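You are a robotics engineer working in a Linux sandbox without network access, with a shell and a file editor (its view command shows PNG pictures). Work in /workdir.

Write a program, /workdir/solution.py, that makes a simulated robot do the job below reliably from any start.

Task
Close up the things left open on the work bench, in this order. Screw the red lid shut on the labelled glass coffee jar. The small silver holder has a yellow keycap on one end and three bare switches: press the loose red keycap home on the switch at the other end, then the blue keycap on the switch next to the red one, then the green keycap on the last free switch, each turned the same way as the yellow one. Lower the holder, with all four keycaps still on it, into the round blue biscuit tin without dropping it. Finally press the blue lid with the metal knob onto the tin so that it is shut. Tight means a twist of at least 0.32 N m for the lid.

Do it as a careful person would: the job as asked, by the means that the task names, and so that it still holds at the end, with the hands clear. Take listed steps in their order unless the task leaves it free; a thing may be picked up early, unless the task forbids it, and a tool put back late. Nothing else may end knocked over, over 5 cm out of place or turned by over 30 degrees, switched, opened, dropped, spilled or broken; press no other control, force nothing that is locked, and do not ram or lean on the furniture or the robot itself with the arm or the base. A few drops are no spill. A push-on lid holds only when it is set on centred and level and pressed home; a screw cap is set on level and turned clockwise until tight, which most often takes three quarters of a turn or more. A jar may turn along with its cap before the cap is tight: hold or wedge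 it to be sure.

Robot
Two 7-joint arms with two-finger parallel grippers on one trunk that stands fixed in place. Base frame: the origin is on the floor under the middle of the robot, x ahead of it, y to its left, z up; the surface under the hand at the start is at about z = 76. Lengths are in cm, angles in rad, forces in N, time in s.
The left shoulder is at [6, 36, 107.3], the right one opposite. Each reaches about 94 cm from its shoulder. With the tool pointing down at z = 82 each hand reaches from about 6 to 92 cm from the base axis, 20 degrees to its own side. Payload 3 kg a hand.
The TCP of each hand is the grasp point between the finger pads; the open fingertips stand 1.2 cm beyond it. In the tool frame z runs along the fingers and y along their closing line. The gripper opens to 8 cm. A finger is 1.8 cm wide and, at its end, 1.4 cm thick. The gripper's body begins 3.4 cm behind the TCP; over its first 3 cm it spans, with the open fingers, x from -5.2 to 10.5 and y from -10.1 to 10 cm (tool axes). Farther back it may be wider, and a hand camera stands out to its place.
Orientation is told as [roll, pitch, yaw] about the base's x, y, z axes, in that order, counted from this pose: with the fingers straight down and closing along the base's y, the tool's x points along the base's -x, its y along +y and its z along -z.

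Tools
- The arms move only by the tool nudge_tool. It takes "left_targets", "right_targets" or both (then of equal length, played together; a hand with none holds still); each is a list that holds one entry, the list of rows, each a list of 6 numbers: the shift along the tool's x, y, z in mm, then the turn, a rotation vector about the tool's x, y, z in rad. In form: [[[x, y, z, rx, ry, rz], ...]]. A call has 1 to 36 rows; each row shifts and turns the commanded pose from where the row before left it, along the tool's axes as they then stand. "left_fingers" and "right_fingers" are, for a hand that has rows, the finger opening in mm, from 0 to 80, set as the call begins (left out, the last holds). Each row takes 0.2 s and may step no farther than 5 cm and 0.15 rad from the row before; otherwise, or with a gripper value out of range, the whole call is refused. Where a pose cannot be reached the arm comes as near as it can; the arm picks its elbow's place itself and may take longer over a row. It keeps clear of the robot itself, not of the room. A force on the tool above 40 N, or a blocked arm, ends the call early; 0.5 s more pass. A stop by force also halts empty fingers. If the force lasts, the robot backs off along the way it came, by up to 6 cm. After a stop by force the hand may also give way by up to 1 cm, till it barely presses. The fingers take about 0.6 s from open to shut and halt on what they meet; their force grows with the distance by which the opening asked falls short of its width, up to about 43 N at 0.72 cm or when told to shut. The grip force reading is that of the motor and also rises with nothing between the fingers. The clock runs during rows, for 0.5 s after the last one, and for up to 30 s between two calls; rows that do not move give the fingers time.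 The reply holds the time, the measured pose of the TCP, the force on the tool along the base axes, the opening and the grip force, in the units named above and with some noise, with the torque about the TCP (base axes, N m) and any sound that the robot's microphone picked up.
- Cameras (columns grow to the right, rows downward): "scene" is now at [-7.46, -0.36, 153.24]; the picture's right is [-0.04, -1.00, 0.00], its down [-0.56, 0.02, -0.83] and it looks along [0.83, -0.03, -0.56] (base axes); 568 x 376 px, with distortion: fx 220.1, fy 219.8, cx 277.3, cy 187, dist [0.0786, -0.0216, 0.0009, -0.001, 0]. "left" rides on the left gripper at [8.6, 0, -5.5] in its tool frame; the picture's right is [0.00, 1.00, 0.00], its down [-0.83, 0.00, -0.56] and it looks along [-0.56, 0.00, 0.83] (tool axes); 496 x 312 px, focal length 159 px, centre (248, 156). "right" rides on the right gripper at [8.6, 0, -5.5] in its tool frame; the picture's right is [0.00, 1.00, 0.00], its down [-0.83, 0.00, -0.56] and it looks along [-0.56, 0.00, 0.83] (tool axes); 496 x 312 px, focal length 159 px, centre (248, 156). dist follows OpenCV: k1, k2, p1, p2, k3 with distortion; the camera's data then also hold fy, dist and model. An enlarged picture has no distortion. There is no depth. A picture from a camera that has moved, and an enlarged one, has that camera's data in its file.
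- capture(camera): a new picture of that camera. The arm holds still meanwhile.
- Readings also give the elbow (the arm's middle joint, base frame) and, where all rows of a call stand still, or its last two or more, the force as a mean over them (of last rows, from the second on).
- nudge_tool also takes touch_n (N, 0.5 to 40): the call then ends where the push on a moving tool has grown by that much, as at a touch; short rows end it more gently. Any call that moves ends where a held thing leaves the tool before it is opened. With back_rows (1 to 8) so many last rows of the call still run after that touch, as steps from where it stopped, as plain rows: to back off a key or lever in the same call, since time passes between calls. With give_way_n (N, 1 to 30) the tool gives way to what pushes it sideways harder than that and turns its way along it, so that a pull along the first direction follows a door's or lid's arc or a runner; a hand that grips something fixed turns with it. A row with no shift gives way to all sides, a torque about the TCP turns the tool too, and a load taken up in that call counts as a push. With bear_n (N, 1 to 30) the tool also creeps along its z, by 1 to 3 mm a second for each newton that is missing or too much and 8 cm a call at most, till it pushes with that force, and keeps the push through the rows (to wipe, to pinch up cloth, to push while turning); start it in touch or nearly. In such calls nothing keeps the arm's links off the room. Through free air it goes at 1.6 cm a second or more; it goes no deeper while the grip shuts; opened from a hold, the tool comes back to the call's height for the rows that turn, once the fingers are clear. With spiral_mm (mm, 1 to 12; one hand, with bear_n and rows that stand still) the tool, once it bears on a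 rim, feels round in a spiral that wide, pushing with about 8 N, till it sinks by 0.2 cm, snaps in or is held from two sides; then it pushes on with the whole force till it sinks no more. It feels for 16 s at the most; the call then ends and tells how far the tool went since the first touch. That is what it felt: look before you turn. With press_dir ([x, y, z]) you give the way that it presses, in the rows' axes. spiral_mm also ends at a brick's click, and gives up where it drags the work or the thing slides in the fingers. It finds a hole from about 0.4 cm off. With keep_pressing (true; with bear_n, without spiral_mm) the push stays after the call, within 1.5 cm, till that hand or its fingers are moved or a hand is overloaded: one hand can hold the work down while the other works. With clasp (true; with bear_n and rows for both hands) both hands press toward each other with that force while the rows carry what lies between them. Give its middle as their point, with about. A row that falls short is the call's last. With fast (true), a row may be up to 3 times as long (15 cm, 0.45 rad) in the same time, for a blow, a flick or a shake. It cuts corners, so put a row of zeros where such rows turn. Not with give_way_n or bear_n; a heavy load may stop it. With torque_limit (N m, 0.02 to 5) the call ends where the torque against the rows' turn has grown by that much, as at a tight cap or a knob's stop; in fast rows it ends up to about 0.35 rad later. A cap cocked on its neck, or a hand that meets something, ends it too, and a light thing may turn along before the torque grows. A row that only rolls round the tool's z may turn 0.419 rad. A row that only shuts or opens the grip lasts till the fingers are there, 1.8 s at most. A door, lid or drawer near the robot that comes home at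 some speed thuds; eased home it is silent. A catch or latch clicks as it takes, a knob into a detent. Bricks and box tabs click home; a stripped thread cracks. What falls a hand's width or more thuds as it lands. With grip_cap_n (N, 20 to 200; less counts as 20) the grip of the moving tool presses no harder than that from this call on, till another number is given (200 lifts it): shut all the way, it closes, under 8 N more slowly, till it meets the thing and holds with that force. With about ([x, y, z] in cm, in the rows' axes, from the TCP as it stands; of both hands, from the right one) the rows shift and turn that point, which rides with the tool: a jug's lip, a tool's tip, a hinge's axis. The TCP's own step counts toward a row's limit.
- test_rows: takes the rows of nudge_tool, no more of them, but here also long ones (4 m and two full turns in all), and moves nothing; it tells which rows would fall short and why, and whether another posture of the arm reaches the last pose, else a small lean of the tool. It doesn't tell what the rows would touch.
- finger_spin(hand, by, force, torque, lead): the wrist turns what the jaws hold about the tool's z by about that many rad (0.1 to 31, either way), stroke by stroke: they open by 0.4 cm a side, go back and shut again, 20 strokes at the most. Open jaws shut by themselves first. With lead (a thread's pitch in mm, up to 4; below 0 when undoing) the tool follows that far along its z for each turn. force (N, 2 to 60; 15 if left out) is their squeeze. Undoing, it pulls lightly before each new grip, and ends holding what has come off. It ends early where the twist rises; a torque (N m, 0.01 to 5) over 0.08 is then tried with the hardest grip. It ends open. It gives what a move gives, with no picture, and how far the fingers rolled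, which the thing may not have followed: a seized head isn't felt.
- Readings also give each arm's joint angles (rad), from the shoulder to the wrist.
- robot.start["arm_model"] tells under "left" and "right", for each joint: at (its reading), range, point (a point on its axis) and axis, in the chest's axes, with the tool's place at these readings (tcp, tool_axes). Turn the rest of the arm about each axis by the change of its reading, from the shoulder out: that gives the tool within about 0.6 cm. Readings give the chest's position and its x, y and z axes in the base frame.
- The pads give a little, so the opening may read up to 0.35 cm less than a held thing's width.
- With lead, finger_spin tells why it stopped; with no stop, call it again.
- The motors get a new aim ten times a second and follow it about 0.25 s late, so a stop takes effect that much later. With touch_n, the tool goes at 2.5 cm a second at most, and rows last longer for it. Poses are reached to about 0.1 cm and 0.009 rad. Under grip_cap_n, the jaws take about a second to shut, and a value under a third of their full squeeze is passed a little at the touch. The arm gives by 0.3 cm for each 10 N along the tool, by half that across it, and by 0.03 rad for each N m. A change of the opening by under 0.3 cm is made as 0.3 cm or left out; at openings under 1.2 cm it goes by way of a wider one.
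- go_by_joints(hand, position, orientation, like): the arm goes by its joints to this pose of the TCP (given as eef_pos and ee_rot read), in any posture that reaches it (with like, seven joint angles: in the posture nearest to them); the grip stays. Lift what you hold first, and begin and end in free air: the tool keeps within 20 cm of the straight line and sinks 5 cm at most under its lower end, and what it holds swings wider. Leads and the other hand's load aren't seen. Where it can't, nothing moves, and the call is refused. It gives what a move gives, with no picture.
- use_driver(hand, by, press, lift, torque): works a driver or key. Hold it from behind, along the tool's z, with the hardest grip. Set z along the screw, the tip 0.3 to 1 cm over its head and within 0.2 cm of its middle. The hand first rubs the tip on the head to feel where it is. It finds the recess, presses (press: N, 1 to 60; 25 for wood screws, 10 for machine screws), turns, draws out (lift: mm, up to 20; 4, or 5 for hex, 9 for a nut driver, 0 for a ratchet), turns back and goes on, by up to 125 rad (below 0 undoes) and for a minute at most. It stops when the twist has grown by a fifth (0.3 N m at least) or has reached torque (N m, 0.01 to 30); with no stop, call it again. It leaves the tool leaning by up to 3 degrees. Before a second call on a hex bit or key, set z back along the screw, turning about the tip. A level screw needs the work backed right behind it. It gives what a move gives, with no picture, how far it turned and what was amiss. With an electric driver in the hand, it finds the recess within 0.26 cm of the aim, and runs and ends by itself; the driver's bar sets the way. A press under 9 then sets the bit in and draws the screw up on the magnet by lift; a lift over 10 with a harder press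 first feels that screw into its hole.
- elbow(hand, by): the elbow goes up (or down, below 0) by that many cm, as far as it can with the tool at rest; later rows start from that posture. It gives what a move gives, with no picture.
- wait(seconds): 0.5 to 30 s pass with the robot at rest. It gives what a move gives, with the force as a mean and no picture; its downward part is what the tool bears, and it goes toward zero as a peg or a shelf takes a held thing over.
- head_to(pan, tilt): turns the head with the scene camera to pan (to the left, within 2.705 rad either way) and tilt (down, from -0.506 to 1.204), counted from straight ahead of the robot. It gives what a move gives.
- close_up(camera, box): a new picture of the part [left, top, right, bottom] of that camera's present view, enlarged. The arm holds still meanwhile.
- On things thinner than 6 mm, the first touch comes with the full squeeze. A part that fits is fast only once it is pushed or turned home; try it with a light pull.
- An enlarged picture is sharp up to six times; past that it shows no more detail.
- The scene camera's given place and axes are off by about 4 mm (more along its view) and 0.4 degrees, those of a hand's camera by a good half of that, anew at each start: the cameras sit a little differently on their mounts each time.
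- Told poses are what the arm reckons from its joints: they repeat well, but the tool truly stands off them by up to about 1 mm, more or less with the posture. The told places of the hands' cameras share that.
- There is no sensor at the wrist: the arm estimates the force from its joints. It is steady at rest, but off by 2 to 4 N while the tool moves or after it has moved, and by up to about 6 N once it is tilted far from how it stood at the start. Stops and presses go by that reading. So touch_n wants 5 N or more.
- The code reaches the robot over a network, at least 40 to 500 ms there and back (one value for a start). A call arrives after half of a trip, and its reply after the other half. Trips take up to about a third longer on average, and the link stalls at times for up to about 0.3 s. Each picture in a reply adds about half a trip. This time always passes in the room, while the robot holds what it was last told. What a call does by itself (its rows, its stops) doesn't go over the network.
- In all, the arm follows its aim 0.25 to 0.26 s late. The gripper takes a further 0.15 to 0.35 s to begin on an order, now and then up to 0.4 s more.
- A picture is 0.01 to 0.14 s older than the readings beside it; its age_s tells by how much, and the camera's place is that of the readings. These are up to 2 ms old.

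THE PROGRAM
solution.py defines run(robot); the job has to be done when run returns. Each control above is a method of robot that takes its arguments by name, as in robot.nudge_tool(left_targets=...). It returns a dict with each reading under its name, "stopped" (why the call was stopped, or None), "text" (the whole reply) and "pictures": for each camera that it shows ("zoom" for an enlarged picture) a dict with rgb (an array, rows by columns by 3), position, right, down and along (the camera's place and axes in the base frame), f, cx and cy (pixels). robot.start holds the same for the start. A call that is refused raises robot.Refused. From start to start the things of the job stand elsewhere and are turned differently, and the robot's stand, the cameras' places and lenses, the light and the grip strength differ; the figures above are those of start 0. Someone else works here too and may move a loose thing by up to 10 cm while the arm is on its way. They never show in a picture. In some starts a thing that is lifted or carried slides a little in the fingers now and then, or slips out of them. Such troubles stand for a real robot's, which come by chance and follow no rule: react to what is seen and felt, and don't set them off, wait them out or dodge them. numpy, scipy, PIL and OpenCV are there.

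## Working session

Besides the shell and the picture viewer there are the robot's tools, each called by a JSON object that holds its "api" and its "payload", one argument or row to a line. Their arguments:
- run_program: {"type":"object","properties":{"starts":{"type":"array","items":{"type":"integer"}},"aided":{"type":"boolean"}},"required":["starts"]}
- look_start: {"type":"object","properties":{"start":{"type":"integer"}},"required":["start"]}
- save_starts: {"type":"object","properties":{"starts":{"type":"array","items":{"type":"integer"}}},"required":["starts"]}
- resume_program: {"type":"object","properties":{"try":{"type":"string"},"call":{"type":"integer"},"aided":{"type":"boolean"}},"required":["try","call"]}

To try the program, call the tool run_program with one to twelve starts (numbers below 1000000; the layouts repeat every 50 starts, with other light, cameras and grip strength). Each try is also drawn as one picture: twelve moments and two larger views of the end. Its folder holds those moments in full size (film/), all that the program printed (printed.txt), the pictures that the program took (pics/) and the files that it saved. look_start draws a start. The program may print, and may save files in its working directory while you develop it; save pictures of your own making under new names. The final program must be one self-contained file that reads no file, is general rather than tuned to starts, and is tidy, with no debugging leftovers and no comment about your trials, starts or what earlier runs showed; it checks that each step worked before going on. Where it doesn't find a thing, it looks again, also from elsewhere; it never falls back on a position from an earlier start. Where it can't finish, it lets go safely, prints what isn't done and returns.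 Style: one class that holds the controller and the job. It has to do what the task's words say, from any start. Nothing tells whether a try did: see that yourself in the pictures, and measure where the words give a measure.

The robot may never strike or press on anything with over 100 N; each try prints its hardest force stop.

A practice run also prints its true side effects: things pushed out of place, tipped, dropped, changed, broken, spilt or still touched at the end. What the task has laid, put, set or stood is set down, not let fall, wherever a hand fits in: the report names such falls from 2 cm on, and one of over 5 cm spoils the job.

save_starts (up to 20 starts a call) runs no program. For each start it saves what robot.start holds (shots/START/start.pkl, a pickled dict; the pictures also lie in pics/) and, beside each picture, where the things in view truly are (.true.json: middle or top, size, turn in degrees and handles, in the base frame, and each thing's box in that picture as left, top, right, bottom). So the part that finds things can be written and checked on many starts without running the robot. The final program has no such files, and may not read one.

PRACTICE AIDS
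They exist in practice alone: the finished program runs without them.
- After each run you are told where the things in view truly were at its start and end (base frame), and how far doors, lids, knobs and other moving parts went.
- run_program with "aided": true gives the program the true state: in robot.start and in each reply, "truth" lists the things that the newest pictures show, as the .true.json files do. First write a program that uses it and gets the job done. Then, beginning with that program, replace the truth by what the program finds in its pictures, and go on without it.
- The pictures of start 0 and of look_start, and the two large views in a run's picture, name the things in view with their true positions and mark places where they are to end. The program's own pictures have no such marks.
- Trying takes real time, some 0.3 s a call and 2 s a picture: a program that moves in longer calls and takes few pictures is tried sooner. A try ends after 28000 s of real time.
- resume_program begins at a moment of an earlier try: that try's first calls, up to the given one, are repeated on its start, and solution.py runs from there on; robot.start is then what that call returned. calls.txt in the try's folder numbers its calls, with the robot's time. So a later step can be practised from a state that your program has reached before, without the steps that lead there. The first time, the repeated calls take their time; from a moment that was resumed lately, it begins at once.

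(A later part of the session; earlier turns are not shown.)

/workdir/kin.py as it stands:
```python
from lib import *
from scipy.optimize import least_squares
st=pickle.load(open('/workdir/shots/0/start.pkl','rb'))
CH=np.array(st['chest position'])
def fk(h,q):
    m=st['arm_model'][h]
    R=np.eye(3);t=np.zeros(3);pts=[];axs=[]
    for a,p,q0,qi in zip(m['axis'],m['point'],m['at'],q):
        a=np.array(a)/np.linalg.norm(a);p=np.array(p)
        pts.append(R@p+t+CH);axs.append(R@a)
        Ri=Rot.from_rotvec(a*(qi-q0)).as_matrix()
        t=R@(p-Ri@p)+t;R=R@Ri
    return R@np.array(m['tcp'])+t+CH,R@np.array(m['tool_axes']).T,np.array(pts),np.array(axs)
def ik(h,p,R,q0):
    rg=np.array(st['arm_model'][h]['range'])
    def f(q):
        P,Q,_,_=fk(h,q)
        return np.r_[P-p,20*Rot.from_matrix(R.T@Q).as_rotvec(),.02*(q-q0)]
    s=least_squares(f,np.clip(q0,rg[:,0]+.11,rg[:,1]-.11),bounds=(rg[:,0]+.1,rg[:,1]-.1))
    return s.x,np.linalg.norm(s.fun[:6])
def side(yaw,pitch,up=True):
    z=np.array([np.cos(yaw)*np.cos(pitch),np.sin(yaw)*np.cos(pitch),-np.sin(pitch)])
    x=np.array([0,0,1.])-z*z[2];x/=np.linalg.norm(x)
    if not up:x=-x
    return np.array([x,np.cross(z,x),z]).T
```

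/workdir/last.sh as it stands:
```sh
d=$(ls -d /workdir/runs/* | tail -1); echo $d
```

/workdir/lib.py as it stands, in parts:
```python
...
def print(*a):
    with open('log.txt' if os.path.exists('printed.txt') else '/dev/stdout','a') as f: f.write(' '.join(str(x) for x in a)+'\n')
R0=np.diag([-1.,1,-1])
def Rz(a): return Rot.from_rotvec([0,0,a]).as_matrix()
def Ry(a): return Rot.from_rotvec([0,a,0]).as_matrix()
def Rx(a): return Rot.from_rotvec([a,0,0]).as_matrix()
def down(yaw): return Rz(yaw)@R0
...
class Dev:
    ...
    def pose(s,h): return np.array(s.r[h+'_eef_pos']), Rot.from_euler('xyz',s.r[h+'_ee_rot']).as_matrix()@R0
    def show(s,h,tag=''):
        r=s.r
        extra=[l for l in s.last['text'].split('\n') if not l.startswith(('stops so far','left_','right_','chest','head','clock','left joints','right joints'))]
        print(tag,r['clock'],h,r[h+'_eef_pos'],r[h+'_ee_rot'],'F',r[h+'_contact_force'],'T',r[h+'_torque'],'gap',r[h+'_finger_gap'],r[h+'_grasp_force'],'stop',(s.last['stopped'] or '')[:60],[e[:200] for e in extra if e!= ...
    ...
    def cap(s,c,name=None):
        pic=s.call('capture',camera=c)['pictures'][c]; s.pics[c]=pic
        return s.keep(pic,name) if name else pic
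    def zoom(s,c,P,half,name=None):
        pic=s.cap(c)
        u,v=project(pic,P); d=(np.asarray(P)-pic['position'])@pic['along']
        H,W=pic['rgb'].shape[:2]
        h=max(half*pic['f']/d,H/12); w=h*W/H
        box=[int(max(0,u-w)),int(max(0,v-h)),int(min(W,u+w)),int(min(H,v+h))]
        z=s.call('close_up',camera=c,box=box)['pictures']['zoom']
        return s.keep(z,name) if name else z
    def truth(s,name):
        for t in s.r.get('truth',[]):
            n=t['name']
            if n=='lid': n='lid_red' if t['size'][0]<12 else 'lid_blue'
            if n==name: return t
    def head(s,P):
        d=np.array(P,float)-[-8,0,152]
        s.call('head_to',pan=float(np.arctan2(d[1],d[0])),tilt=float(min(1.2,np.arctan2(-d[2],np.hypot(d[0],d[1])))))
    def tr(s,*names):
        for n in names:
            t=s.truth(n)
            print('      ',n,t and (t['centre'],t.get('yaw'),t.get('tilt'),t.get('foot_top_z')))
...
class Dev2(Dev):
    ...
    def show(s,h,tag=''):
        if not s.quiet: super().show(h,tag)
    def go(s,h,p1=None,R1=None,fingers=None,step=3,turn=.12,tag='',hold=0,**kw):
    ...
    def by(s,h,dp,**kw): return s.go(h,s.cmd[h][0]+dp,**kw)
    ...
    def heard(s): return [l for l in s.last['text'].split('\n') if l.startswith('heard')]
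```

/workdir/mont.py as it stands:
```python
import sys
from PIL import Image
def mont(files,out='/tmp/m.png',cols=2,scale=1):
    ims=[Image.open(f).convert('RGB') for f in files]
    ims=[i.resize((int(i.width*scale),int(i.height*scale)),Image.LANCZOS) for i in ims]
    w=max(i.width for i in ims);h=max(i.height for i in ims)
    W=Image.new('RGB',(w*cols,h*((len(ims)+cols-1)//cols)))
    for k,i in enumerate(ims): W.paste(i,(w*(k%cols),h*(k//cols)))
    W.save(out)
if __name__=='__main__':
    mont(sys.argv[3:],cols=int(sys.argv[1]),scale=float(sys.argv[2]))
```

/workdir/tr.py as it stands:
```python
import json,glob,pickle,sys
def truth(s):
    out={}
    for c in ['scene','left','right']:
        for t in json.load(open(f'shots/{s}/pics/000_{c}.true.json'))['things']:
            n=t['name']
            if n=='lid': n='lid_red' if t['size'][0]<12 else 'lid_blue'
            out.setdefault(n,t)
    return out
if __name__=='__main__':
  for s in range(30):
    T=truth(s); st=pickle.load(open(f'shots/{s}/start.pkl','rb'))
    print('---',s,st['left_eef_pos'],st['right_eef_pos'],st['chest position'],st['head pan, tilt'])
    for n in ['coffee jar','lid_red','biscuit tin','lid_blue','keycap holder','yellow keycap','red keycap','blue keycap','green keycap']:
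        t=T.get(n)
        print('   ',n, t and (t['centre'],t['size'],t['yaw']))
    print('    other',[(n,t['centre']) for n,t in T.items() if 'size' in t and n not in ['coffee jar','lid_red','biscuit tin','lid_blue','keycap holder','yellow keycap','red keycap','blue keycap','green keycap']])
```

```bash
cd /workdir; cat > solution.py <<'EOF'
import sys; sys.path.insert(0,'/workdir')
from kin import *
def pick(d,name,zt):
    for rep in range(8):
        t=d.truth(name); c=np.array(t['centre']); R=down(np.radians(t['yaw']))
        d.go('left',[*c[:2],77.7],R,fingers=26)
        d.go('left',[*c[:2],zt-.03],R,step=.15,hold=2)
        for op in (17.5,13.5): d.go('left',fingers=op,hold=2)
        d.go('left',[*c[:2],77.7],step=.25,hold=10)
        t=d.truth(name)
        print('pick',d.r['left_finger_gap'],d.r['left_grasp_force'],'below',round(d.pose('left')[0][2]-t['centre'][2],2),'tilt',t['tilt'],t['yaw'])
        if t['tilt']<=1 and d.r['left_finger_gap']>1.6: return
        if d.r['left_grasp_force']>2: d.go('left',[*c[:2],77.3],R,step=.5)
        d.go('left',fingers=26,hold=1); d.by('left',[0,0,.6])
def run(robot):
    d=Dev2(robot); d.quiet=True
    d.go('right',[55,-35,106],down(0))
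    d.go('left',[69,20,98],down(0),fingers=26)
    d.go('left',[69,20,82],down(0)); d.cap('left')
    d.go('left',[69,20,77.7]); d.go('left',[69,20,76.9],step=.1,hold=2); zt=d.pose('left')[0][2]; print('table',zt,d.r['left_contact_force']); d.go('left',[69,20,78])
    pick(d,'red keycap',zt)
    d.zoom('left',d.pose('left')[0]-[0,0,.7],1.2,'inhand')
    d.by('left',[0,0,4]); d.go('left',[70,12,83]); d.cap('left')
    h=d.truth('keycap holder'); a=np.radians(h['yaw']); ex=Rz(a)[:,0]; ey=Rz(a)[:,1]
    S=np.array(h['centre'])-3.9*ex; S[2]=zt+2.1
    d.go('left',S+[0,0,2],down(a),hold=2); d.zoom('left',S-[0,0,.7],2,'above')
    def probe(dx,dy,dyaw=0,roll=0,pitch=0):
        Q=Rz(a+dyaw)@Rx(roll)@Ry(pitch)
        T=S+dx*ex+dy*ey-[0,0,1.2]+Q@[0,0,1.2]
        d.go('left',T+[0,0,.4],Q@R0,hold=2); F0=d.r['left_contact_force'][2]
        d.go('left',T-[0,0,.17],step=.1,hold=3)
        p=d.pose('left')[0]; t=d.truth('red keycap')
        print(dx,dy,dyaw,roll,pitch,'| meas %.2f %.2f z %.2f'%((p-T)@ex+dx,(p-T)@ey+dy,p[2]-T[2]),'F %.1f'%(d.r['left_contact_force'][2]-F0),d.r['left_finger_gap'],t['centre'],t['tilt'],t['yaw'],d.heard(),d.truth('keycap holder')['centre'])
        hd=d.heard()
        d.go('left',T+[0,0,.4],step=.2)
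        return hd
    for dx in (-.35,-.3,-.25,-.2,-.15,-.1,0,.1,.15,.2,.25,.3,.35):
        if probe(dx,0): return
    for dy in (-.2,-.15,-.1,-.05,.05,.1,.15,.2):
        if probe(0,dy): return
    for dy in (-.4,-.3,-.2,-.1,.1,.2,.3,.4):
        if probe(0,0,dy): return
    for dy in (.05,-.05,.1,-.1,.15,-.15):
        if probe(0,0,0,0,dy): return
    for dy in (.05,-.05,.1,-.1,.15,-.15):
        if probe(0,0,0,dy,0): return
EOF
```

```text
(no output)
```

{"api": "run_program", "payload": {
  "starts": [0],
  "aided": true
}}

```text
start 0: the program ran to its end; ended at 161 s after 113 calls; force stops 0; side effects: keycap red is still touched; picture: runs/016_start0/film.png
truly, at the start (base frame, cm): coffee jar middle [53.9, 33.1, 84.1], turned 173.0 degrees; keycap holder middle [71.3, 8.0, 77.0], turned -10.0 degrees; biscuit tin middle [70.0, -17.0, 80.2], turned -90.0 degrees; lid middle [49.0, 24.0, 77.3], turned -90.0 degrees; lid middle [50.5, -6.0, 77.7], turned -90.0 degrees; blue keycap middle [61.0, 20.0, 76.5], turned 0.0 degrees; spare direction pad middle [58.1, -47.1, 80.3], slid to -0.0 (shut 0.0, open 0.2); spare blue thumb stick middle [57.2, -49.0, 81.1], turned to 0.0 degrees (shut 0.0, open 22.0); green keycap middle [69.0, 0.0, 76.5], turned 0.0 degrees; spare back bumper middle [60.5, -48.0, 79.8], slid to -0.0 (shut 0.0, open 0.1); red keycap middle [69.0, 20.0, 76.5], turned 0.0 degrees; game controller middle [55.9, -52.0, 78.2], turned -90.0 degrees; spare orange thumb stick middle [57.2, -54.7, 81.1], turned to 0.0 degrees (shut 0.0, open 22.0); test button middle [75.0, 36.2, 78.1], slid to -0.0 (shut 0.0, open 0.2); cell tester middle [75.0, 34.0, 77.8], turned -90.0 degrees; yellow keycap middle [75.1, 7.3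, 78.5], turned -10.0 degrees
truly, at the end (base frame, cm): coffee jar middle [53.9, 33.1, 84.1], turned 173.0 degrees; keycap holder middle [71.2, 7.8, 77.0], turned -9.0 degrees; biscuit tin middle [70.0, -17.0, 80.2], turned -90.0 degrees; red keycap middle [67.4, 8.5, 78.5], turned -10.0 degrees; yellow keycap middle [75.1, 7.2, 78.5], turned -9.0 degrees; green keycap middle [69.0, 0.0, 76.5], turned 0.0 degrees; blue keycap middle [61.0, 20.0, 76.5], turned 0.0 degrees; lid middle [50.5, -6.0, 77.7], turned -90.0 degrees; lid middle [49.0, 24.0, 77.3], turned -90.0 degrees; cell tester middle [75.0, 34.0, 77.8], turned -90.0 degrees; spare direction pad middle [58.1, -47.1, 80.3], slid to -0.0 (shut 0.0, open 0.2); spare blue thumb stick middle [57.2, -49.0, 81.1], turned to 0.0 degrees (shut 0.0, open 22.0); spare back bumper middle [60.5, -48.0, 79.8], slid to -0.0 (shut 0.0, open 0.1); spare orange thumb stick middle [57.2, -54.7, 81.1], turned to 0.0 degrees (shut 0.0, open 22.0); game controller middle [55.9, -52.0, 78.2], turned -90.0 degrees; black memory module middle [100.0, 6.7, 78.4], turned -90.0 degrees
truly, parts that move: spare direction pad slides from 0 (shut) to 2 (open) mm: -0 at the start, -0 to -0 on the way, -0 at the end; spare blue thumb stick turns from 0 (shut) to 22 (open) degrees: 0 at the start, 0 to 0 on the way, 0 at the end; spare back bumper slides from 0 (shut) to 1 (open) mm: -0 at the start, -0 to -0 on the way, -0 at the end; spare orange thumb stick turns from 0 (shut) to 22 (open) degrees: 0 at the start, 0 to 0 on the way, 0 at the end; test button slides from 0 (shut) to 2 (open) mm: -0 at the start, -0 to -0 on the way, -0 at the end; spare next bumper slides from 0 (shut) to 1 (open) mm: -0 at the start, -0 to -0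 on the way, -0 at the end; kitchen scale tare button slides from 0 (shut) to 2 (open) mm: -0 at the start, -0 to -0 on the way, -0 at the end; charger switch turns from 10 (shut) to -10 (open) degrees: 10 at the start, 10 to 10 on the way, 10 at the end
```

```bash
cd /workdir; cat $(sh last.sh)/log.txt
```

```text
table 77.25 [-4.1, 2.2, 9.6]
pick 1.62 16.5 below 0.58 tilt 10 0.0
pick 1.45 3.8 below 1.36 tilt 0 0.0
pick 1.62 16.6 below 0.76 tilt 2 0.0
pick 1.62 16.9 below 0.66 tilt 6 0.0
pick 1.62 16.3 below 0.77 tilt 7 0.0
pick 1.62 16.5 below 0.66 tilt 7 0.0
pick 1.62 17.4 below 0.75 tilt 1 0.0
-0.35 0 0 0 0 | meas -0.34 -0.04 z -0.17 F 0.0 1.62 [67.0, 8.6, 78.4] 0 -10.0 [] [71.3, 8.0, 77.0]
-0.3 0 0 0 0 | meas -0.29 -0.04 z -0.21 F 0.8 1.62 [67.1, 8.6, 78.4] 0 -10.0 [] [71.3, 8.0, 77.0]
-0.25 0 0 0 0 | meas -0.12 -0.04 z -0.05 F 2.5 1.62 [67.2, 8.6, 78.6] 0 -10.0 [] [71.3, 8.0, 77.0]
-0.2 0 0 0 0 | meas -0.07 -0.01 z -0.03 F 5.4 1.62 [67.3, 8.6, 78.6] 0 -10.0 [] [71.2, 8.0, 77.0]
-0.15 0 0 0 0 | meas -0.04 -0.02 z -0.06 F 5.8 1.62 [67.3, 8.6, 78.6] 0 -10.0 [] [71.1, 8.0, 77.0]
-0.1 0 0 0 0 | meas -0.06 -0.02 z -0.04 F 6.5 1.62 [67.3, 8.6, 78.6] 0 -10.0 [] [71.1, 8.0, 77.0]
0 0 0 0 0 | meas 0.12 -0.04 z -0.01 F 6.0 1.62 [67.5, 8.6, 78.6] 1 -10.0 [] [71.3, 7.9, 77.0]
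0.1 0 0 0 0 | meas 0.19 -0.03 z -0.05 F 8.2 1.62 [67.6, 8.6, 78.5] 1 -10.0 [] [71.3, 7.9, 77.0]
0.15 0 0 0 0 | meas 0.22 -0.04 z -0.05 F 7.8 1.62 [67.6, 8.5, 78.5] 1 -10.0 [] [71.4, 7.9, 77.0]
0.2 0 0 0 0 | meas 0.25 -0.05 z -0.06 F 7.5 1.62 [67.6, 8.5, 78.5] 1 -10.0 [] [71.4, 7.9, 77.0]
0.25 0 0 0 0 | meas 0.37 -0.05 z -0.06 F 8.8 1.62 [67.7, 8.5, 78.5] 1 -10.0 [] [71.5, 7.9, 77.0]
0.3 0 0 0 0 | meas 0.41 -0.06 z -0.05 F 10.1 1.62 [67.8, 8.5, 78.5] 1 -10.0 [] [71.5, 7.9, 77.0]
0.35 0 0 0 0 | meas 0.42 -0.03 z -0.05 F 8.9 1.62 [67.8, 8.5, 78.5] 1 -10.0 [] [71.6, 7.9, 77.0]
0 -0.2 0 0 0 | meas 0.10 -0.19 z -0.06 F 8.7 1.62 [67.5, 8.4, 78.5] 1 -10.0 [] [71.3, 7.8, 77.0]
0 -0.15 0 0 0 | meas 0.08 -0.18 z -0.15 F 9.4 1.62 [67.4, 8.5, 78.5] 1 -10.0 ['heard: snap'] [71.3, 7.8, 77.0]
```

```bash
cd /workdir; python - <<'EOF'
s=open('solution.py').read()
i=s.index("    for dx in (-.35")
s=s[:i]+'''    for dy in (.5,.4,.3,.25,.2,.15,.1):
        if probe(0,0,dy): return
    for dy in (.3,.25,.2,.15,.1,.05):
        if probe(0,0,0,0,dy): return
    for dy in (.3,.25,.2,.15,.1,.05):
        if probe(0,0,0,dy,0): return
    for dy in (.35,.3,.25,.2,-.35,-.3,-.25,-.2):
        if probe(0,dy): return
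'''
s=s.replace("d.go('left',T+[0,0,.4],Q@R0,hold=2); F0","d.go('left',T+[0,0,1.2],Q@R0,hold=2); d.go('left',T+[0,0,.5],Q@R0,hold=2); F0").replace("d.go('left',T+[0,0,.4],step=.2)","d.go('left',T+[0,0,1.2],step=.3)").replace("T-[0,0,.17]","T-[0,0,.13]")
s=s.replace("        Q=Rz(a+dyaw)","        h=d.truth('keycap holder'); S=np.array(h['centre'])-3.9*ex; S[2]=zt+2.1\n        Q=Rz(a+dyaw)")
open('solution.py','w').write(s)
EOF
```

```text
(no output)
```

{"api": "run_program", "payload": {
  "starts": [0],
  "aided": true
}}

```text
start 0: the program ran to its end; ended at 245 s after 160 calls; force stops 0; side effects: keycap red is still touched; picture: runs/017_start0/film.png
truly, at the start (base frame, cm): coffee jar middle [53.9, 33.1, 84.1], turned 173.0 degrees; keycap holder middle [71.3, 8.0, 77.0], turned -10.0 degrees; biscuit tin middle [70.0, -17.0, 80.2], turned -90.0 degrees; lid middle [49.0, 24.0, 77.3], turned -90.0 degrees; lid middle [50.5, -6.0, 77.7], turned -90.0 degrees; blue keycap middle [61.0, 20.0, 76.5], turned 0.0 degrees; spare direction pad middle [58.1, -47.1, 80.3], slid to -0.0 (shut 0.0, open 0.2); spare blue thumb stick middle [57.2, -49.0, 81.1], turned to 0.0 degrees (shut 0.0, open 22.0); green keycap middle [69.0, 0.0, 76.5], turned 0.0 degrees; spare back bumper middle [60.5, -48.0, 79.8], slid to -0.0 (shut 0.0, open 0.1); red keycap middle [69.0, 20.0, 76.5], turned 0.0 degrees; game controller middle [55.9, -52.0, 78.2], turned -90.0 degrees; spare orange thumb stick middle [57.2, -54.7, 81.1], turned to 0.0 degrees (shut 0.0, open 22.0); test button middle [75.0, 36.2, 78.1], slid to -0.0 (shut 0.0, open 0.2); cell tester middle [75.0, 34.0, 77.8], turned -90.0 degrees; yellow keycap middle [75.1, 7.3, 78.5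], turned -10.0 degrees
truly, at the end (base frame, cm): coffee jar middle [53.9, 33.1, 84.1], turned 173.0 degrees; keycap holder middle [70.1, 8.1, 77.0], turned -10.0 degrees; biscuit tin middle [70.0, -17.0, 80.2], turned -90.0 degrees; red keycap middle [66.2, 8.7, 79.8], turned -10.0 degrees; yellow keycap middle [73.9, 7.4, 78.5], turned -10.0 degrees; green keycap middle [69.0, 0.0, 76.5], turned 0.0 degrees; blue keycap middle [61.0, 20.0, 76.5], turned 0.0 degrees; lid middle [50.5, -6.0, 77.7], turned -90.0 degrees; lid middle [49.0, 24.0, 77.3], turned -90.0 degrees; cell tester middle [75.0, 34.0, 77.8], turned -90.0 degrees; spare direction pad middle [58.1, -47.1, 80.3], slid to -0.0 (shut 0.0, open 0.2); spare blue thumb stick middle [57.2, -49.0, 81.1], turned to 0.0 degrees (shut 0.0, open 22.0); spare back bumper middle [60.5, -48.0, 79.8], slid to -0.0 (shut 0.0, open 0.1); spare orange thumb stick middle [57.2, -54.7, 81.1], turned to 0.0 degrees (shut 0.0, open 22.0); game controller middle [55.9, -52.0, 78.2], turned -90.0 degrees; black memory module middle [100.0, 6.7, 78.4], turned -90.0 degrees
truly, parts that move: spare direction pad slides from 0 (shut) to 2 (open) mm: -0 at the start, -0 to -0 on the way, -0 at the end; spare blue thumb stick turns from 0 (shut) to 22 (open) degrees: 0 at the start, 0 to 0 on the way, 0 at the end; spare back bumper slides from 0 (shut) to 1 (open) mm: -0 at the start, -0 to -0 on the way, -0 at the end; spare orange thumb stick turns from 0 (shut) to 22 (open) degrees: 0 at the start, 0 to 0 on the way, 0 at the end; test button slides from 0 (shut) to 2 (open) mm: -0 at the start, -0 to -0 on the way, -0 at the end; spare next bumper slides from 0 (shut) to 1 (open) mm: -0 at the start, -0 to -0 on the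 way, -0 at the end; kitchen scale tare button slides from 0 (shut) to 2 (open) mm: -0 at the start, -0 to -0 on the way, -0 at the end; charger switch turns from 10 (shut) to -10 (open) degrees: 10 at the start, 10 to 10 on the way, 10 at the end
```

```bash
cd /workdir; cat $(sh last.sh)/log.txt; python mont.py 2 1.5 $(sh last.sh)/inhand.png $(sh last.sh)/above.png
```

```text
table 77.24 [-2.8, 2.1, 9.4]
pick 1.45 7.0 below 1.27 tilt 0 0.0
pick 1.62 16.5 below 0.7 tilt 9 0.0
pick 1.59 16.0 below 0.83 tilt 5 1.0
pick 1.59 16.6 below 0.8 tilt 6 1.0
pick 1.62 16.8 below 0.71 tilt 1 1.0
0 0 0.5 0 0 | meas -0.01 0.05 z 0.10 F 3.7 1.62 [67.4, 8.7, 78.6] 8 19.0 [] [71.2, 8.0, 77.0]
0 0 0.4 0 0 | meas 0.06 0.03 z 0.08 F 2.4 1.62 [67.3, 8.7, 78.6] 8 13.0 [] [71.2, 8.0, 77.0]
0 0 0.3 0 0 | meas 0.05 0.04 z 0.09 F 3.1 1.62 [67.4, 8.7, 78.6] 8 7.0 [] [71.2, 8.0, 77.0]
0 0 0.25 0 0 | meas 0.07 0.03 z 0.12 F 3.2 1.62 [67.4, 8.7, 78.6] 8 5.0 [] [71.2, 8.0, 77.0]
0 0 0.2 0 0 | meas 0.05 0.01 z 0.10 F 3.2 1.62 [67.3, 8.7, 78.6] 8 2.0 [] [71.2, 8.0, 77.0]
0 0 0.15 0 0 | meas 0.04 0.02 z 0.09 F 2.9 1.62 [67.4, 8.7, 78.6] 8 -1.0 [] [71.2, 8.0, 77.0]
0 0 0.1 0 0 | meas 0.01 0.06 z 0.14 F 2.9 1.62 [67.3, 8.7, 78.6] 8 -4.0 [] [71.2, 8.0, 77.0]
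0 0 0 0 0.3 | meas 0.08 0.06 z 0.12 F 2.7 1.59 [67.5, 8.7, 78.6] 19 -10.0 [] [71.2, 8.0, 77.0]
0 0 0 0 0.25 | meas 0.07 0.07 z 0.15 F 3.6 1.59 [67.5, 8.7, 78.6] 16 -10.0 [] [71.3, 8.0, 77.0]
0 0 0 0 0.2 | meas 0.04 0.06 z 0.12 F 3.5 1.59 [67.4, 8.7, 78.6] 14 -10.0 [] [71.2, 8.0, 77.0]
0 0 0 0 0.15 | meas 0.03 0.06 z 0.16 F 3.4 1.59 [67.4, 8.7, 78.6] 11 -10.0 [] [71.2, 8.0, 77.0]
0 0 0 0 0.1 | meas 0.03 0.05 z 0.15 F 3.6 1.59 [67.4, 8.7, 78.6] 9 -10.0 [] [71.2, 8.0, 77.0]
0 0 0 0 0.05 | meas 0.00 -0.02 z 0.12 F 3.1 1.59 [67.3, 8.7, 78.6] 8 -10.0 [] [71.1, 8.0, 77.0]
0 0 0 0.3 0 | meas -0.05 0.04 z 0.16 F 4.3 1.59 [67.2, 8.8, 78.6] 10 -10.0 [] [71.0, 8.1, 77.0]
0 0 0 0.25 0 | meas -0.06 0.03 z 0.07 F 3.9 1.59 [67.0, 8.8, 78.6] 7 -10.0 [] [70.8, 8.1, 77.0]
0 0 0 0.2 0 | meas -0.02 0.07 z 0.09 F 4.0 1.59 [66.9, 8.8, 78.6] 4 -10.0 [] [70.7, 8.1, 77.0]
0 0 0 0.15 0 | meas -0.01 0.04 z 0.09 F 4.0 1.59 [66.8, 8.8, 78.6] 1 -10.0 [] [70.6, 8.1, 77.0]
0 0 0 0.1 0 | meas 0.00 0.05 z 0.09 F 4.0 1.59 [66.7, 8.8, 78.6] 1 -10.0 [] [70.5, 8.1, 77.0]
0 0 0 0.05 0 | meas -0.03 0.11 z 0.08 F 5.7 1.59 [66.6, 8.9, 78.6] 4 -10.0 [] [70.4, 8.2, 77.0]
0 0.35 0 0 0 | meas -0.12 0.48 z -0.08 F 1.8 1.59 [66.5, 9.4, 78.4] 7 -10.0 [] [70.4, 8.2, 77.0]
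0 0.3 0 0 0 | meas -0.08 0.40 z -0.06 F 1.4 1.59 [66.5, 9.3, 78.4] 7 -10.0 [] [70.4, 8.2, 77.0]
0 0.25 0 0 0 | meas -0.02 0.37 z -0.05 F 1.8 1.59 [66.5, 9.3, 78.4] 7 -10.0 [] [70.4, 8.2, 77.0]
0 0.2 0 0 0 | meas -0.02 0.29 z 0.09 F 4.4 1.59 [66.5, 9.2, 78.6] 7 -10.0 [] [70.4, 8.2, 77.0]
0 -0.35 0 0 0 | meas -0.06 -0.25 z -0.02 F 2.3 1.59 [66.4, 8.7, 78.5] 7 -10.0 [] [70.4, 8.2, 77.0]
0 -0.3 0 0 0 | meas -0.02 -0.17 z 0.11 F 3.7 1.59 [66.5, 8.7, 78.6] 7 -10.0 [] [70.4, 8.2, 77.0]
0 -0.25 0 0 0 | meas -0.03 -0.09 z 0.10 F 3.5 1.59 [66.5, 8.8, 78.6] 6 -10.0 [] [70.3, 8.1, 77.0]
0 -0.2 0 0 0 | meas -0.04 -0.11 z 0.14 F 1.8 1.59 [66.3, 8.7, 78.6] 6 -10.0 [] [70.1, 8.0, 77.0]
```

View /tmp/m.png

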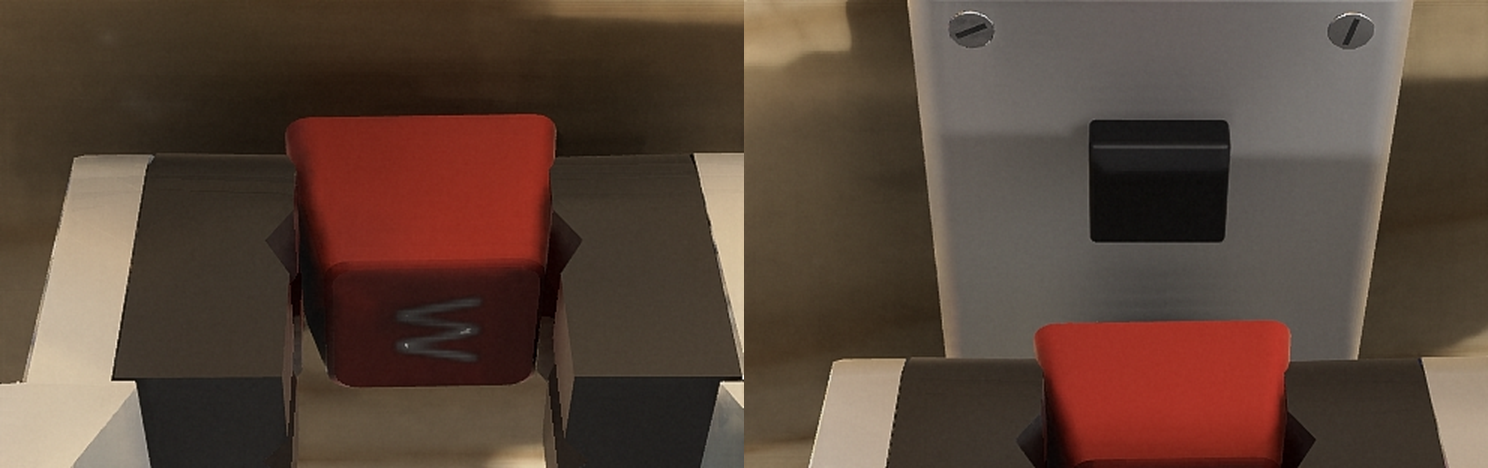

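```bash
cd /workdir; cat > /tmp/a.py <<'EOF'
import sys; sys.path.insert(0,'/workdir')
from tr import *
import numpy as np
for s in range(30):
    T=truth(s); st=pickle.load(open(f'shots/{s}/start.pkl','rb'))
    o=''
    for n in ['coffee jar','lid_red','biscuit tin','lid_blue','keycap holder','red keycap','blue keycap','green keycap']:
        t=T.get(n)
        if t is None: o+=' |      --        '; continue
        c=np.array(t['centre'][:2]); o+=' |%4.0f%4.0f L%2.0f R%3.0f'%(*c,np.linalg.norm(c-[6,36]),np.linalg.norm(c-[6,-36]))
        if n=='keycap holder': o+=' y%4.0f'%t['yaw']
    print('%2d'%s,o)
EOF
python /tmp/a.py; python - <<'EOF'
import pickle,numpy as np
st=pickle.load(open('/workdir/shots/0/start.pkl','rb'))
for k,v in st['arm_model']['right'].items(): print(k,v)
print(st.keys())
EOF
```

```text
 0  |  54  33 L48 R 84 |  49  24 L45 R 74 |  70 -17 L83 R 67 |  50  -6 L61 R 54 |  71   8 L71 R 79 y -10 |  69  20 L65 R 84 |  61  20 L57 R 78 |  69   0 L73 R 73
 1  |  54  52 L51 R101 |  49  24 L45 R 74 |  70 -17 L83 R 67 |  50  -6 L61 R 54 |  68   6 L69 R 75 y-161 |  69  20 L65 R 84 |  61  20 L57 R 78 |  69   0 L73 R 73
 2  |  55  49 L51 R 98 |  49  24 L45 R 74 |  70 -17 L83 R 67 |  50  -6 L61 R 54 |  68   9 L67 R 76 y-169 |  69  20 L65 R 84 |  61  20 L57 R 78 |  69   0 L73 R 73
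 3  |  59  45 L54 R 97 |  49  19 L46 R 70 |  70 -22 L86 R 66 |  50 -11 L65 R 51 |  69   6 L70 R 76 y-127 |  69  15 L66 R 81 |  61  15 L59 R 75 |  69  -5 L75 R 70
 4  |  54  49 L49 R 97 |  49  24 L45 R 74 |  70 -17 L83 R 67 |  50  -6 L61 R 54 |  72   6 L72 R 78 y-166 |  69  20 L65 R 84 |  61  20 L57 R 78 |  69   0 L73 R 73
 5  |  55  29 L50 R 81 |  44  24 L40 R 71 |  65 -17 L79 R 62 |  46  -6 L58 R 50 |  64  10 L64 R 74 y 173 |  64  20 L60 R 81 |  56  20 L52 R 75 |  64   0 L68 R 68
 6  |  48  27 L43 R 76 |  49  14 L48 R 66 |  70 -27 L90 R 65 |  50 -16 L68 R 49 |  72  -1 L76 R 75 y  27 |  69  10 L68 R 78 |  61  10 L61 R 72 |  69 -10 L78 R 68
 7  |  48  35 L42 R 82 |  49  19 L46 R 70 |  70 -22 L86 R 66 |  50 -11 L65 R 51 |  65   8 L65 R 73 y  27 |  69  15 L66 R 81 |  61  15 L59 R 75 |  69  -5 L75 R 70
 8  |  41  30 L35 R 74 |  44  19 L42 R 67 |  65 -22 L83 R 61 |      --         |  67   8 L67 R 75 y-157 |  64  15 L62 R 77 |  56  15 L54 R 71 |      --        
 9  |  63  38 L57 R 94 |  49  14 L48 R 66 |  70 -27 L90 R 65 |  50 -16 L68 R 49 |  69   4 L71 R 75 y  20 |  69  10 L68 R 78 |  61  10 L61 R 72 |  69 -10 L78 R 68
10  |  56  51 L52 R100 |  54  24 L49 R 77 |  75 -17 L87 R 72 |  56  -6 L65 R 58 |  79   6 L78 R 84 y  -8 |  74  20 L70 R 88 |  66  20 L62 R 82 |      --        
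11  |  78  17 L74 R 90 |  49  19 L46 R 70 |  70 -22 L86 R 66 |  50 -11 L65 R 51 |  75   0 L78 R 78 y -12 |  69  15 L66 R 81 |  61  15 L59 R 75 |      --        
12  |  58  28 L52 R 82 |  44  14 L44 R 63 |  65 -27 L86 R 60 |  46 -16 L65 R 44 |  67   3 L69 R 72 y  -5 |  64  10 L64 R 74 |  56  10 L56 R 68 |  64 -10 L74 R 64
13  |  46  36 L40 R 82 |  49  24 L45 R 74 |  70 -17 L83 R 67 |  50  -6 L61 R 54 |  70  12 L68 R 80 y-139 |  69  20 L65 R 84 |  61  20 L57 R 78 |  69   0 L73 R 73
14  |  79  21 L74 R 93 |  49  24 L45 R 74 |  70 -17 L83 R 67 |  50  -6 L61 R 54 |  72   7 L72 R 79 y-153 |  69  20 L65 R 84 |  61  20 L57 R 78 |  69   0 L73 R 73
15  |  58  22 L54 R 78 |  49  19 L46 R 70 |  70 -22 L86 R 66 |  50 -11 L65 R 51 |  73   2 L75 R 77 y  -7 |  69  15 L66 R 81 |  61  15 L59 R 75 |      --        
16  |  51  42 L45 R 89 |  44  14 L44 R 63 |  65 -27 L86 R 60 |  46 -16 L65 R 44 |  70   8 L69 R 77 y -98 |  64  10 L64 R 74 |  56  10 L56 R 68 |  64 -10 L74 R 64
17  |  69  38 L63 R 97 |  54  14 L53 R 69 |  75 -27 L93 R 70 |  56 -16 L72 R 53 |  76   1 L78 R 79 y-113 |  74  10 L73 R 82 |  66  10 L65 R 76 |  74 -10 L82 R 73
18  |  40  29 L35 R 74 |  44  19 L42 R 67 |  65 -22 L83 R 61 |  46 -11 L61 R 47 |  69  -3 L74 R 71 y -86 |  64  15 L62 R 77 |  56  15 L54 R 71 |  64  -5 L71 R 66
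19  |  58  31 L53 R 85 |  49  19 L46 R 70 |  70 -22 L86 R 66 |  50 -11 L65 R 51 |  69   7 L69 R 76 y  15 |  69  15 L66 R 81 |  61  15 L59 R 75 |  69  -5 L75 R 70
20  |  56  43 L50 R 93 |  49  24 L45 R 74 |  70 -17 L83 R 67 |  50  -6 L61 R 54 |  65  12 L64 R 76 y  14 |  69  20 L65 R 84 |  61  20 L57 R 78 |  69   0 L73 R 73
21  |  49  29 L43 R 78 |  54  14 L53 R 69 |  75 -27 L93 R 70 |  56 -16 L72 R 53 |  79  -1 L82 R 81 y  57 |  74  10 L73 R 82 |  66  10 L65 R 76 |      --        
22  |  50  38 L44 R 86 |  49  24 L45 R 74 |  70 -17 L83 R 67 |  50  -6 L61 R 54 |  71   7 L71 R 78 y   6 |  69  20 L65 R 84 |  61  20 L57 R 78 |  69   0 L73 R 73
23  |  66  47 L61 R103 |  49  24 L45 R 74 |  70 -17 L83 R 67 |  50  -6 L61 R 54 |  74  10 L73 R 83 y 157 |  69  20 L65 R 84 |  61  20 L57 R 78 |  69   0 L73 R 73
24  |  51  37 L45 R 86 |  49  19 L46 R 70 |  70 -22 L86 R 66 |  50 -11 L65 R 51 |  64   5 L66 R 71 y  15 |  69  15 L66 R 81 |  61  15 L59 R 75 |  69  -5 L75 R 70
25  |  50  40 L44 R 88 |  54  24 L49 R 77 |  75 -17 L87 R 72 |  56  -6 L65 R 58 |  77   7 L77 R 83 y -28 |      --         |  66  20 L62 R 82 |      --        
26  |  60  46 L54 R 97 |  49  19 L46 R 70 |  70 -22 L86 R 66 |  50 -11 L65 R 51 |  69   3 L71 R 74 y -41 |  69  15 L66 R 81 |  61  15 L59 R 75 |  69  -5 L75 R 70
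27  |  54  50 L50 R 98 |  44  24 L40 R 71 |  65 -17 L79 R 62 |  46  -6 L58 R 50 |  68   9 L68 R 77 y 171 |  64  20 L60 R 81 |  56  20 L52 R 75 |  64   0 L68 R 68
28  |  58  26 L53 R 80 |  49  14 L48 R 66 |  70 -27 L90 R 65 |  50 -16 L68 R 49 |  74   4 L75 R 79 y-167 |  69  10 L68 R 78 |  61  10 L61 R 72 |  69 -10 L78 R 68
29  |  44  39 L38 R 84 |  49  19 L46 R 70 |  70 -22 L86 R 66 |  50 -11 L65 R 51 |  69   5 L70 R 75 y -45 |  69  15 L66 R 81 |  61  15 L59 R 75 |  69  -5 L75 R 70
at [0.18727, -0.03089, 0.10507, 2.13576, 0.00384, 1.03725, 0.29095]
range [[-2.86234, 2.86234], [-1.72788, 1.72788], [-2.86234, 2.86234], [0.10472, 3.03687], [-2.86234, 2.86234], [-0.57596, 3.12414], [-3.64774, 2.07694]]
point [[6.0, -36.0, 0.0], [6.0, -36.0, 0.0], [5.04, -36.18, 31.58], [12.94, -33.8, 31.84], [48.62, -23.11, 19.38], [48.62, -23.11, 19.38], [57.04, -20.59, 8.68]]
axis [[0.0, 0.0, 1.0], [-0.1861, 0.9825, 0.0], [-0.0304, -0.0057, 0.9995], [-0.2882, 0.9576, -0.0032], [0.8246, 0.2464, -0.5092], [-0.2863, 0.9581, 0.0001], [-0.0007, -0.0001, -1.0]]
slides [False, False, False, False, False, False, False]
tcp [57.03, -20.59, -1.32]
tool_axes [[-1.0, 0.0007, 0.0007], [0.0007, 1.0, -0.0001], [-0.0007, -0.0001, -1.0]]
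dict_keys(['stopped', 'text', 'clock', 'left_eef_pos', 'left_ee_rot', 'left_contact_force', 'left_torque', 'left_finger_gap', 'left_grasp_force', 'left_joint angles', 'left_elbow', 'right_eef_pos', 'right_ee_rot', 'right_contact_force', 'right_torque', 'right_finger_gap', 'right_grasp_force', 'right_joint angles', 'right_elbow', 'chest position', 'chest axes', 'head pan, tilt', 'pictures', 'arm_model'])
```

```bash
cd /workdir; cat > solution.py <<'EOF'
import sys; sys.path.insert(0,'/workdir')
from kin import *
def run(robot):
    d=Dev2(robot); d.quiet=True
    h='right'
    d.go('left',[45,40,106],down(0))
    H=d.truth('keycap holder'); c=np.array(H['centre']); a=np.radians(H['yaw'])
    if a<0: a+=2*np.pi
    th=np.radians(15)
    def ori(yaw,phi): return Rz(yaw)@Rx(phi)@Ry(th)@R0
    print(ori(0,0))
    d.go(h,[62,0,100],down(1.5)); d.go(h,[*c[:2],92],ori(a,0),fingers=60); d.cap(h)
    ex=Rz(a)[:,0]
    off=.8
    g=c-off*ex; g[2]=76+.6+1.2*np.cos(th)+.9*np.sin(th)
    d.go(h,g+[0,0,3]); d.go(h,g,step=1,hold=1); d.go(h,fingers=0,hold=4); d.show(h); print(d.r[h+'_finger_gap'],g)
    d.by(h,[0,0,13],step=1.5); d.cap(h); d.tr('keycap holder')
    T=np.array([65,-17.,0]); d.go(h,[65,-17,92],ori(np.pi,0)); d.cap('scene'); d.head([65,-17,80])
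    for phi in (0,15,20,25):
      for u in ((0,) if phi==0 else (2.5,3.5,4.5)):
        for x in (1.5,):
            d.cap('scene')
            T=np.array(d.truth('biscuit tin')['centre'])
            R=ori(np.pi,np.radians(phi)); side=R[:,2]*[0,1,0]; sg=np.sign(side[1]) if phi else 0
            p=np.array([T[0]+x,T[1]+sg*u,88])
            d.go(h,p,R); d.go(h,[*p[:2],83],hold=2); F0=np.array(d.r[h+'_contact_force'])
            d.go(h,[*p[:2],78],step=.25,touch_n=6)
            print(phi,u,x,'tcp',d.pose(h)[0],'F',np.array(d.r[h+'_contact_force'])-F0,(d.last['stopped'] or '')[:30])
            d.zoom('scene',T+[0,0,3],14,f't{phi}_{u}_{x}'); d.cap(h); d.tr('keycap holder','biscuit tin')
            d.go(h,[*p[:2],88],step=1)
EOF
```

```text
(no output)
```

{"api": "run_program", "payload": {
  "starts": [5],
  "aided": true
}}

```text
start 5: the program ran to its end; ended at 103 s after 92 calls; force stops 0; side effects: sampler is still touched; picture: runs/018_start5/film.png
truly, at the start (base frame, cm): coffee jar middle [55.4, 28.8, 84.1], turned 157.0 degrees; keycap holder middle [63.9, 9.9, 77.0], turned 173.0 degrees; biscuit tin middle [65.0, -17.0, 80.2], turned -90.0 degrees; lid middle [44.0, 24.0, 77.3], turned -90.0 degrees; blue keycap middle [56.0, 20.0, 76.5], turned 0.0 degrees; red keycap middle [64.0, 20.0, 76.5], turned 0.0 degrees; yellow keycap middle [60.0, 10.4, 78.5], turned 173.0 degrees; test button middle [70.0, 36.2, 78.1], slid to -0.0 (shut 0.0, open 0.2); cell tester middle [70.0, 34.0, 77.8], turned -90.0 degrees; lid middle [45.5, -6.0, 77.7], turned -90.0 degrees; green keycap middle [64.0, 0.0, 76.5], turned 0.0 degrees; controller dock middle [84.0, -26.0, 78.1], turned -90.0 degrees; spare direction pad middle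 [53.1, -47.1, 80.3], slid to -0.0 (shut 0.0, open 0.2); charger switch middle [72.0, 46.6, 78.9], turned to 10.0 degrees (shut 10.0, open -10.0); spare back bumper middle [55.5, -48.0, 79.8], slid to -0.0 (shut 0.0, open 0.1); notebook middle [93.8, -19.1, 127.6], turned -93.0 degrees
truly, at the end (base frame, cm): coffee jar middle [55.4, 28.8, 84.1], turned 157.0 degrees; keycap holder middle [66.0, -22.1, 86.7], turned -170.0 degrees; biscuit tin middle [65.1, -16.9, 80.2], turned -90.0 degrees; yellow keycap middle [61.8, -22.1, 86.6], turned -170.0 degrees; controller dock middle [84.0, -26.0, 78.1], turned -90.0 degrees; green keycap middle [64.0, 0.0, 76.5], turned 0.0 degrees; ramekin middle [89.0, -10.5, 78.3], turned -90.0 degrees; lid middle [45.5, -6.0, 77.7], turned -90.0 degrees; kitchen scale middle [72.0, -47.0, 76.9], turned -90.0 degrees; spare brake trigger middle [56.0, -47.6, 78.8], slid to -0.0 (shut 0.0, open 0.4); spare back bumper middle [55.5, -48.0, 79.8], slid to -0.0 (shut 0.0, open 0.1); spare direction pad middle [53.1, -47.1, 80.3], slid to -0.0 (shut 0.0, open 0.2); spare blue thumb stick middle [52.2, -48.9, 81.1], turned to 0.0 degrees (shut 0.0, open 22.0); lid middle [44.0, 24.0, 77.3], turned -90.0 degrees; kitchen scale tare button middle [63.4, -52.5, 77.9], slid to -0.0 (shut 0.0, open 0.2); dock cord middle [100.3, -26.5, 82.1]
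truly, parts that move: test button slides from 0 (shut) to 2 (open) mm: -0 at the start, -0 to -0 on the way, -0 at the end; spare direction pad slides from 0 (shut) to 2 (open) mm: -0 at the start, -0 to -0 on the way, -0 at the end; charger switch turns from 10 (shut) to -10 (open) degrees: 10 at the start, 10 to 10 on the way, 10 at the end; spare back bumper slides from 0 (shut) to 1 (open) mm: -0 at the start, -0 to -0 on the way, -0 at the end; spare brake trigger slides from 0 (shut) to 4 (open) mm: -0 at the start, -0 to -0 on the way, -0 at the end; spare blue thumb stick turns from 0 (shut) to 22 (open) degrees: 0 at the start, 0 to 0 on the way, 0 at the end; tester bay spring slides from 0 (shut) to 3 (open) mm: -0 at the start, -0 to -0 on the way, -0 at the end; top pedestal drawer slides from 0 (shut) to 455 (open) mm: 0 at the start, 0 to 0 on the way, 0 at the end
```

```bash
cd /workdir; D=$(sh last.sh); cat $D/log.txt; python mont.py 3 0.9 $D/t0*.png $D/t15_2.5*.png $D/t20*.png $D/t25_4.5*.png
```

```text
[[-0.966  0.    -0.259]
 [ 0.     1.     0.   ]
 [ 0.259  0.    -0.966]]
4.18 [64.694  9.803 77.992]
       keycap holder ([63.9, 9.8, 90.0], 173.0, 0, [89.0, 91.0])
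0 0 1.5 tcp [ 66.49 -16.98  81.44] F [-1.4  0.   1.5] stopped in row 9 (right hand):
       keycap holder ([65.7, -17.0, 80.4], -180.0, 0, [79.4, 81.4])
       biscuit tin ([65.0, -17.0, 80.2], -90.0, 0, [76.0, 84.5])
15 2.5 1.5 tcp [ 66.58 -19.52  79.59] F [-0.9  0.6 -0.6] stopped in row 17 (right hand)
       keycap holder ([65.8, -19.8, 78.6], 180.0, 15, [77.1, 80.1])
       biscuit tin ([65.0, -17.0, 80.2], -90.0, 0, [76.0, 84.5])
15 3.5 1.5 tcp [ 66.45 -20.53  79.88] F [ 0.8 -1.6  0.8] stopped in row 15 (right hand)
       keycap holder ([65.7, -20.8, 78.9], 180.0, 15, [77.4, 80.4])
       biscuit tin ([65.0, -17.0, 80.2], -90.0, 0, [76.0, 84.5])
15 4.5 1.5 tcp [ 66.54 -21.49  81.1 ] F [-0.5 -1.2 -0.4] stopped in row 10 (right hand)
       keycap holder ([65.9, -21.9, 79.8], -174.0, 25, [76.4, 83.2])
       biscuit tin ([65.1, -17.1, 80.2], -90.0, 0, [76.0, 84.5])
20 2.5 1.5 tcp [ 66.63 -19.61  81.25] F [ 0.  -0.7  1.5] stopped in row 9 (right hand):
       keycap holder ([66.0, -20.1, 80.0], -173.0, 28, [76.4, 83.6])
       biscuit tin ([65.1, -17.1, 80.2], -90.0, 0, [76.0, 84.5])
20 3.5 1.5 tcp [ 66.59 -20.57  81.15] F [-0.4  0.1 -0.1] stopped in row 10 (right hand)
       keycap holder ([66.0, -21.1, 79.9], -173.0, 28, [76.4, 83.4])
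       biscuit tin ([65.1, -17.1, 80.2], -90.0, 0, [76.0, 84.5])
20 4.5 1.5 tcp [ 66.55 -21.53  81.49] F [-1.2 -0.4  0.2] stopped in row 8 (right hand):
       keycap holder ([66.0, -22.0, 80.2], -172.0, 30, [76.4, 84.0])
       biscuit tin ([65.1, -17.1, 80.2], -90.0, 0, [76.0, 84.5])
25 2.5 1.5 tcp [ 66.66 -19.63  82.21] F [1.4 0.7 0.3] stopped in row 5 (right hand):
       keycap holder ([66.1, -20.2, 81.0], -170.0, 33, [77.2, 84.8])
       biscuit tin ([65.1, -16.9, 80.2], -90.0, 0, [76.0, 84.5])
25 3.5 1.5 tcp [ 66.6  -20.31  81.39] F [1.3 0.1 0.2] stopped in row 9 (right hand):
       keycap holder ([66.0, -21.0, 80.2], -170.0, 33, [76.4, 83.9])
       biscuit tin ([65.1, -16.9, 80.2], -90.0, 0, [76.0, 84.5])
25 4.5 1.5 tcp [ 66.57 -21.44  81.49] F [-1.  -1.8  0.9] stopped in row 8 (right hand):
       keycap holder ([66.0, -22.1, 80.2], -170.0, 33, [76.4, 84.1])
       biscuit tin ([65.1, -16.9, 80.2], -90.0, 0, [76.0, 84.5])
```

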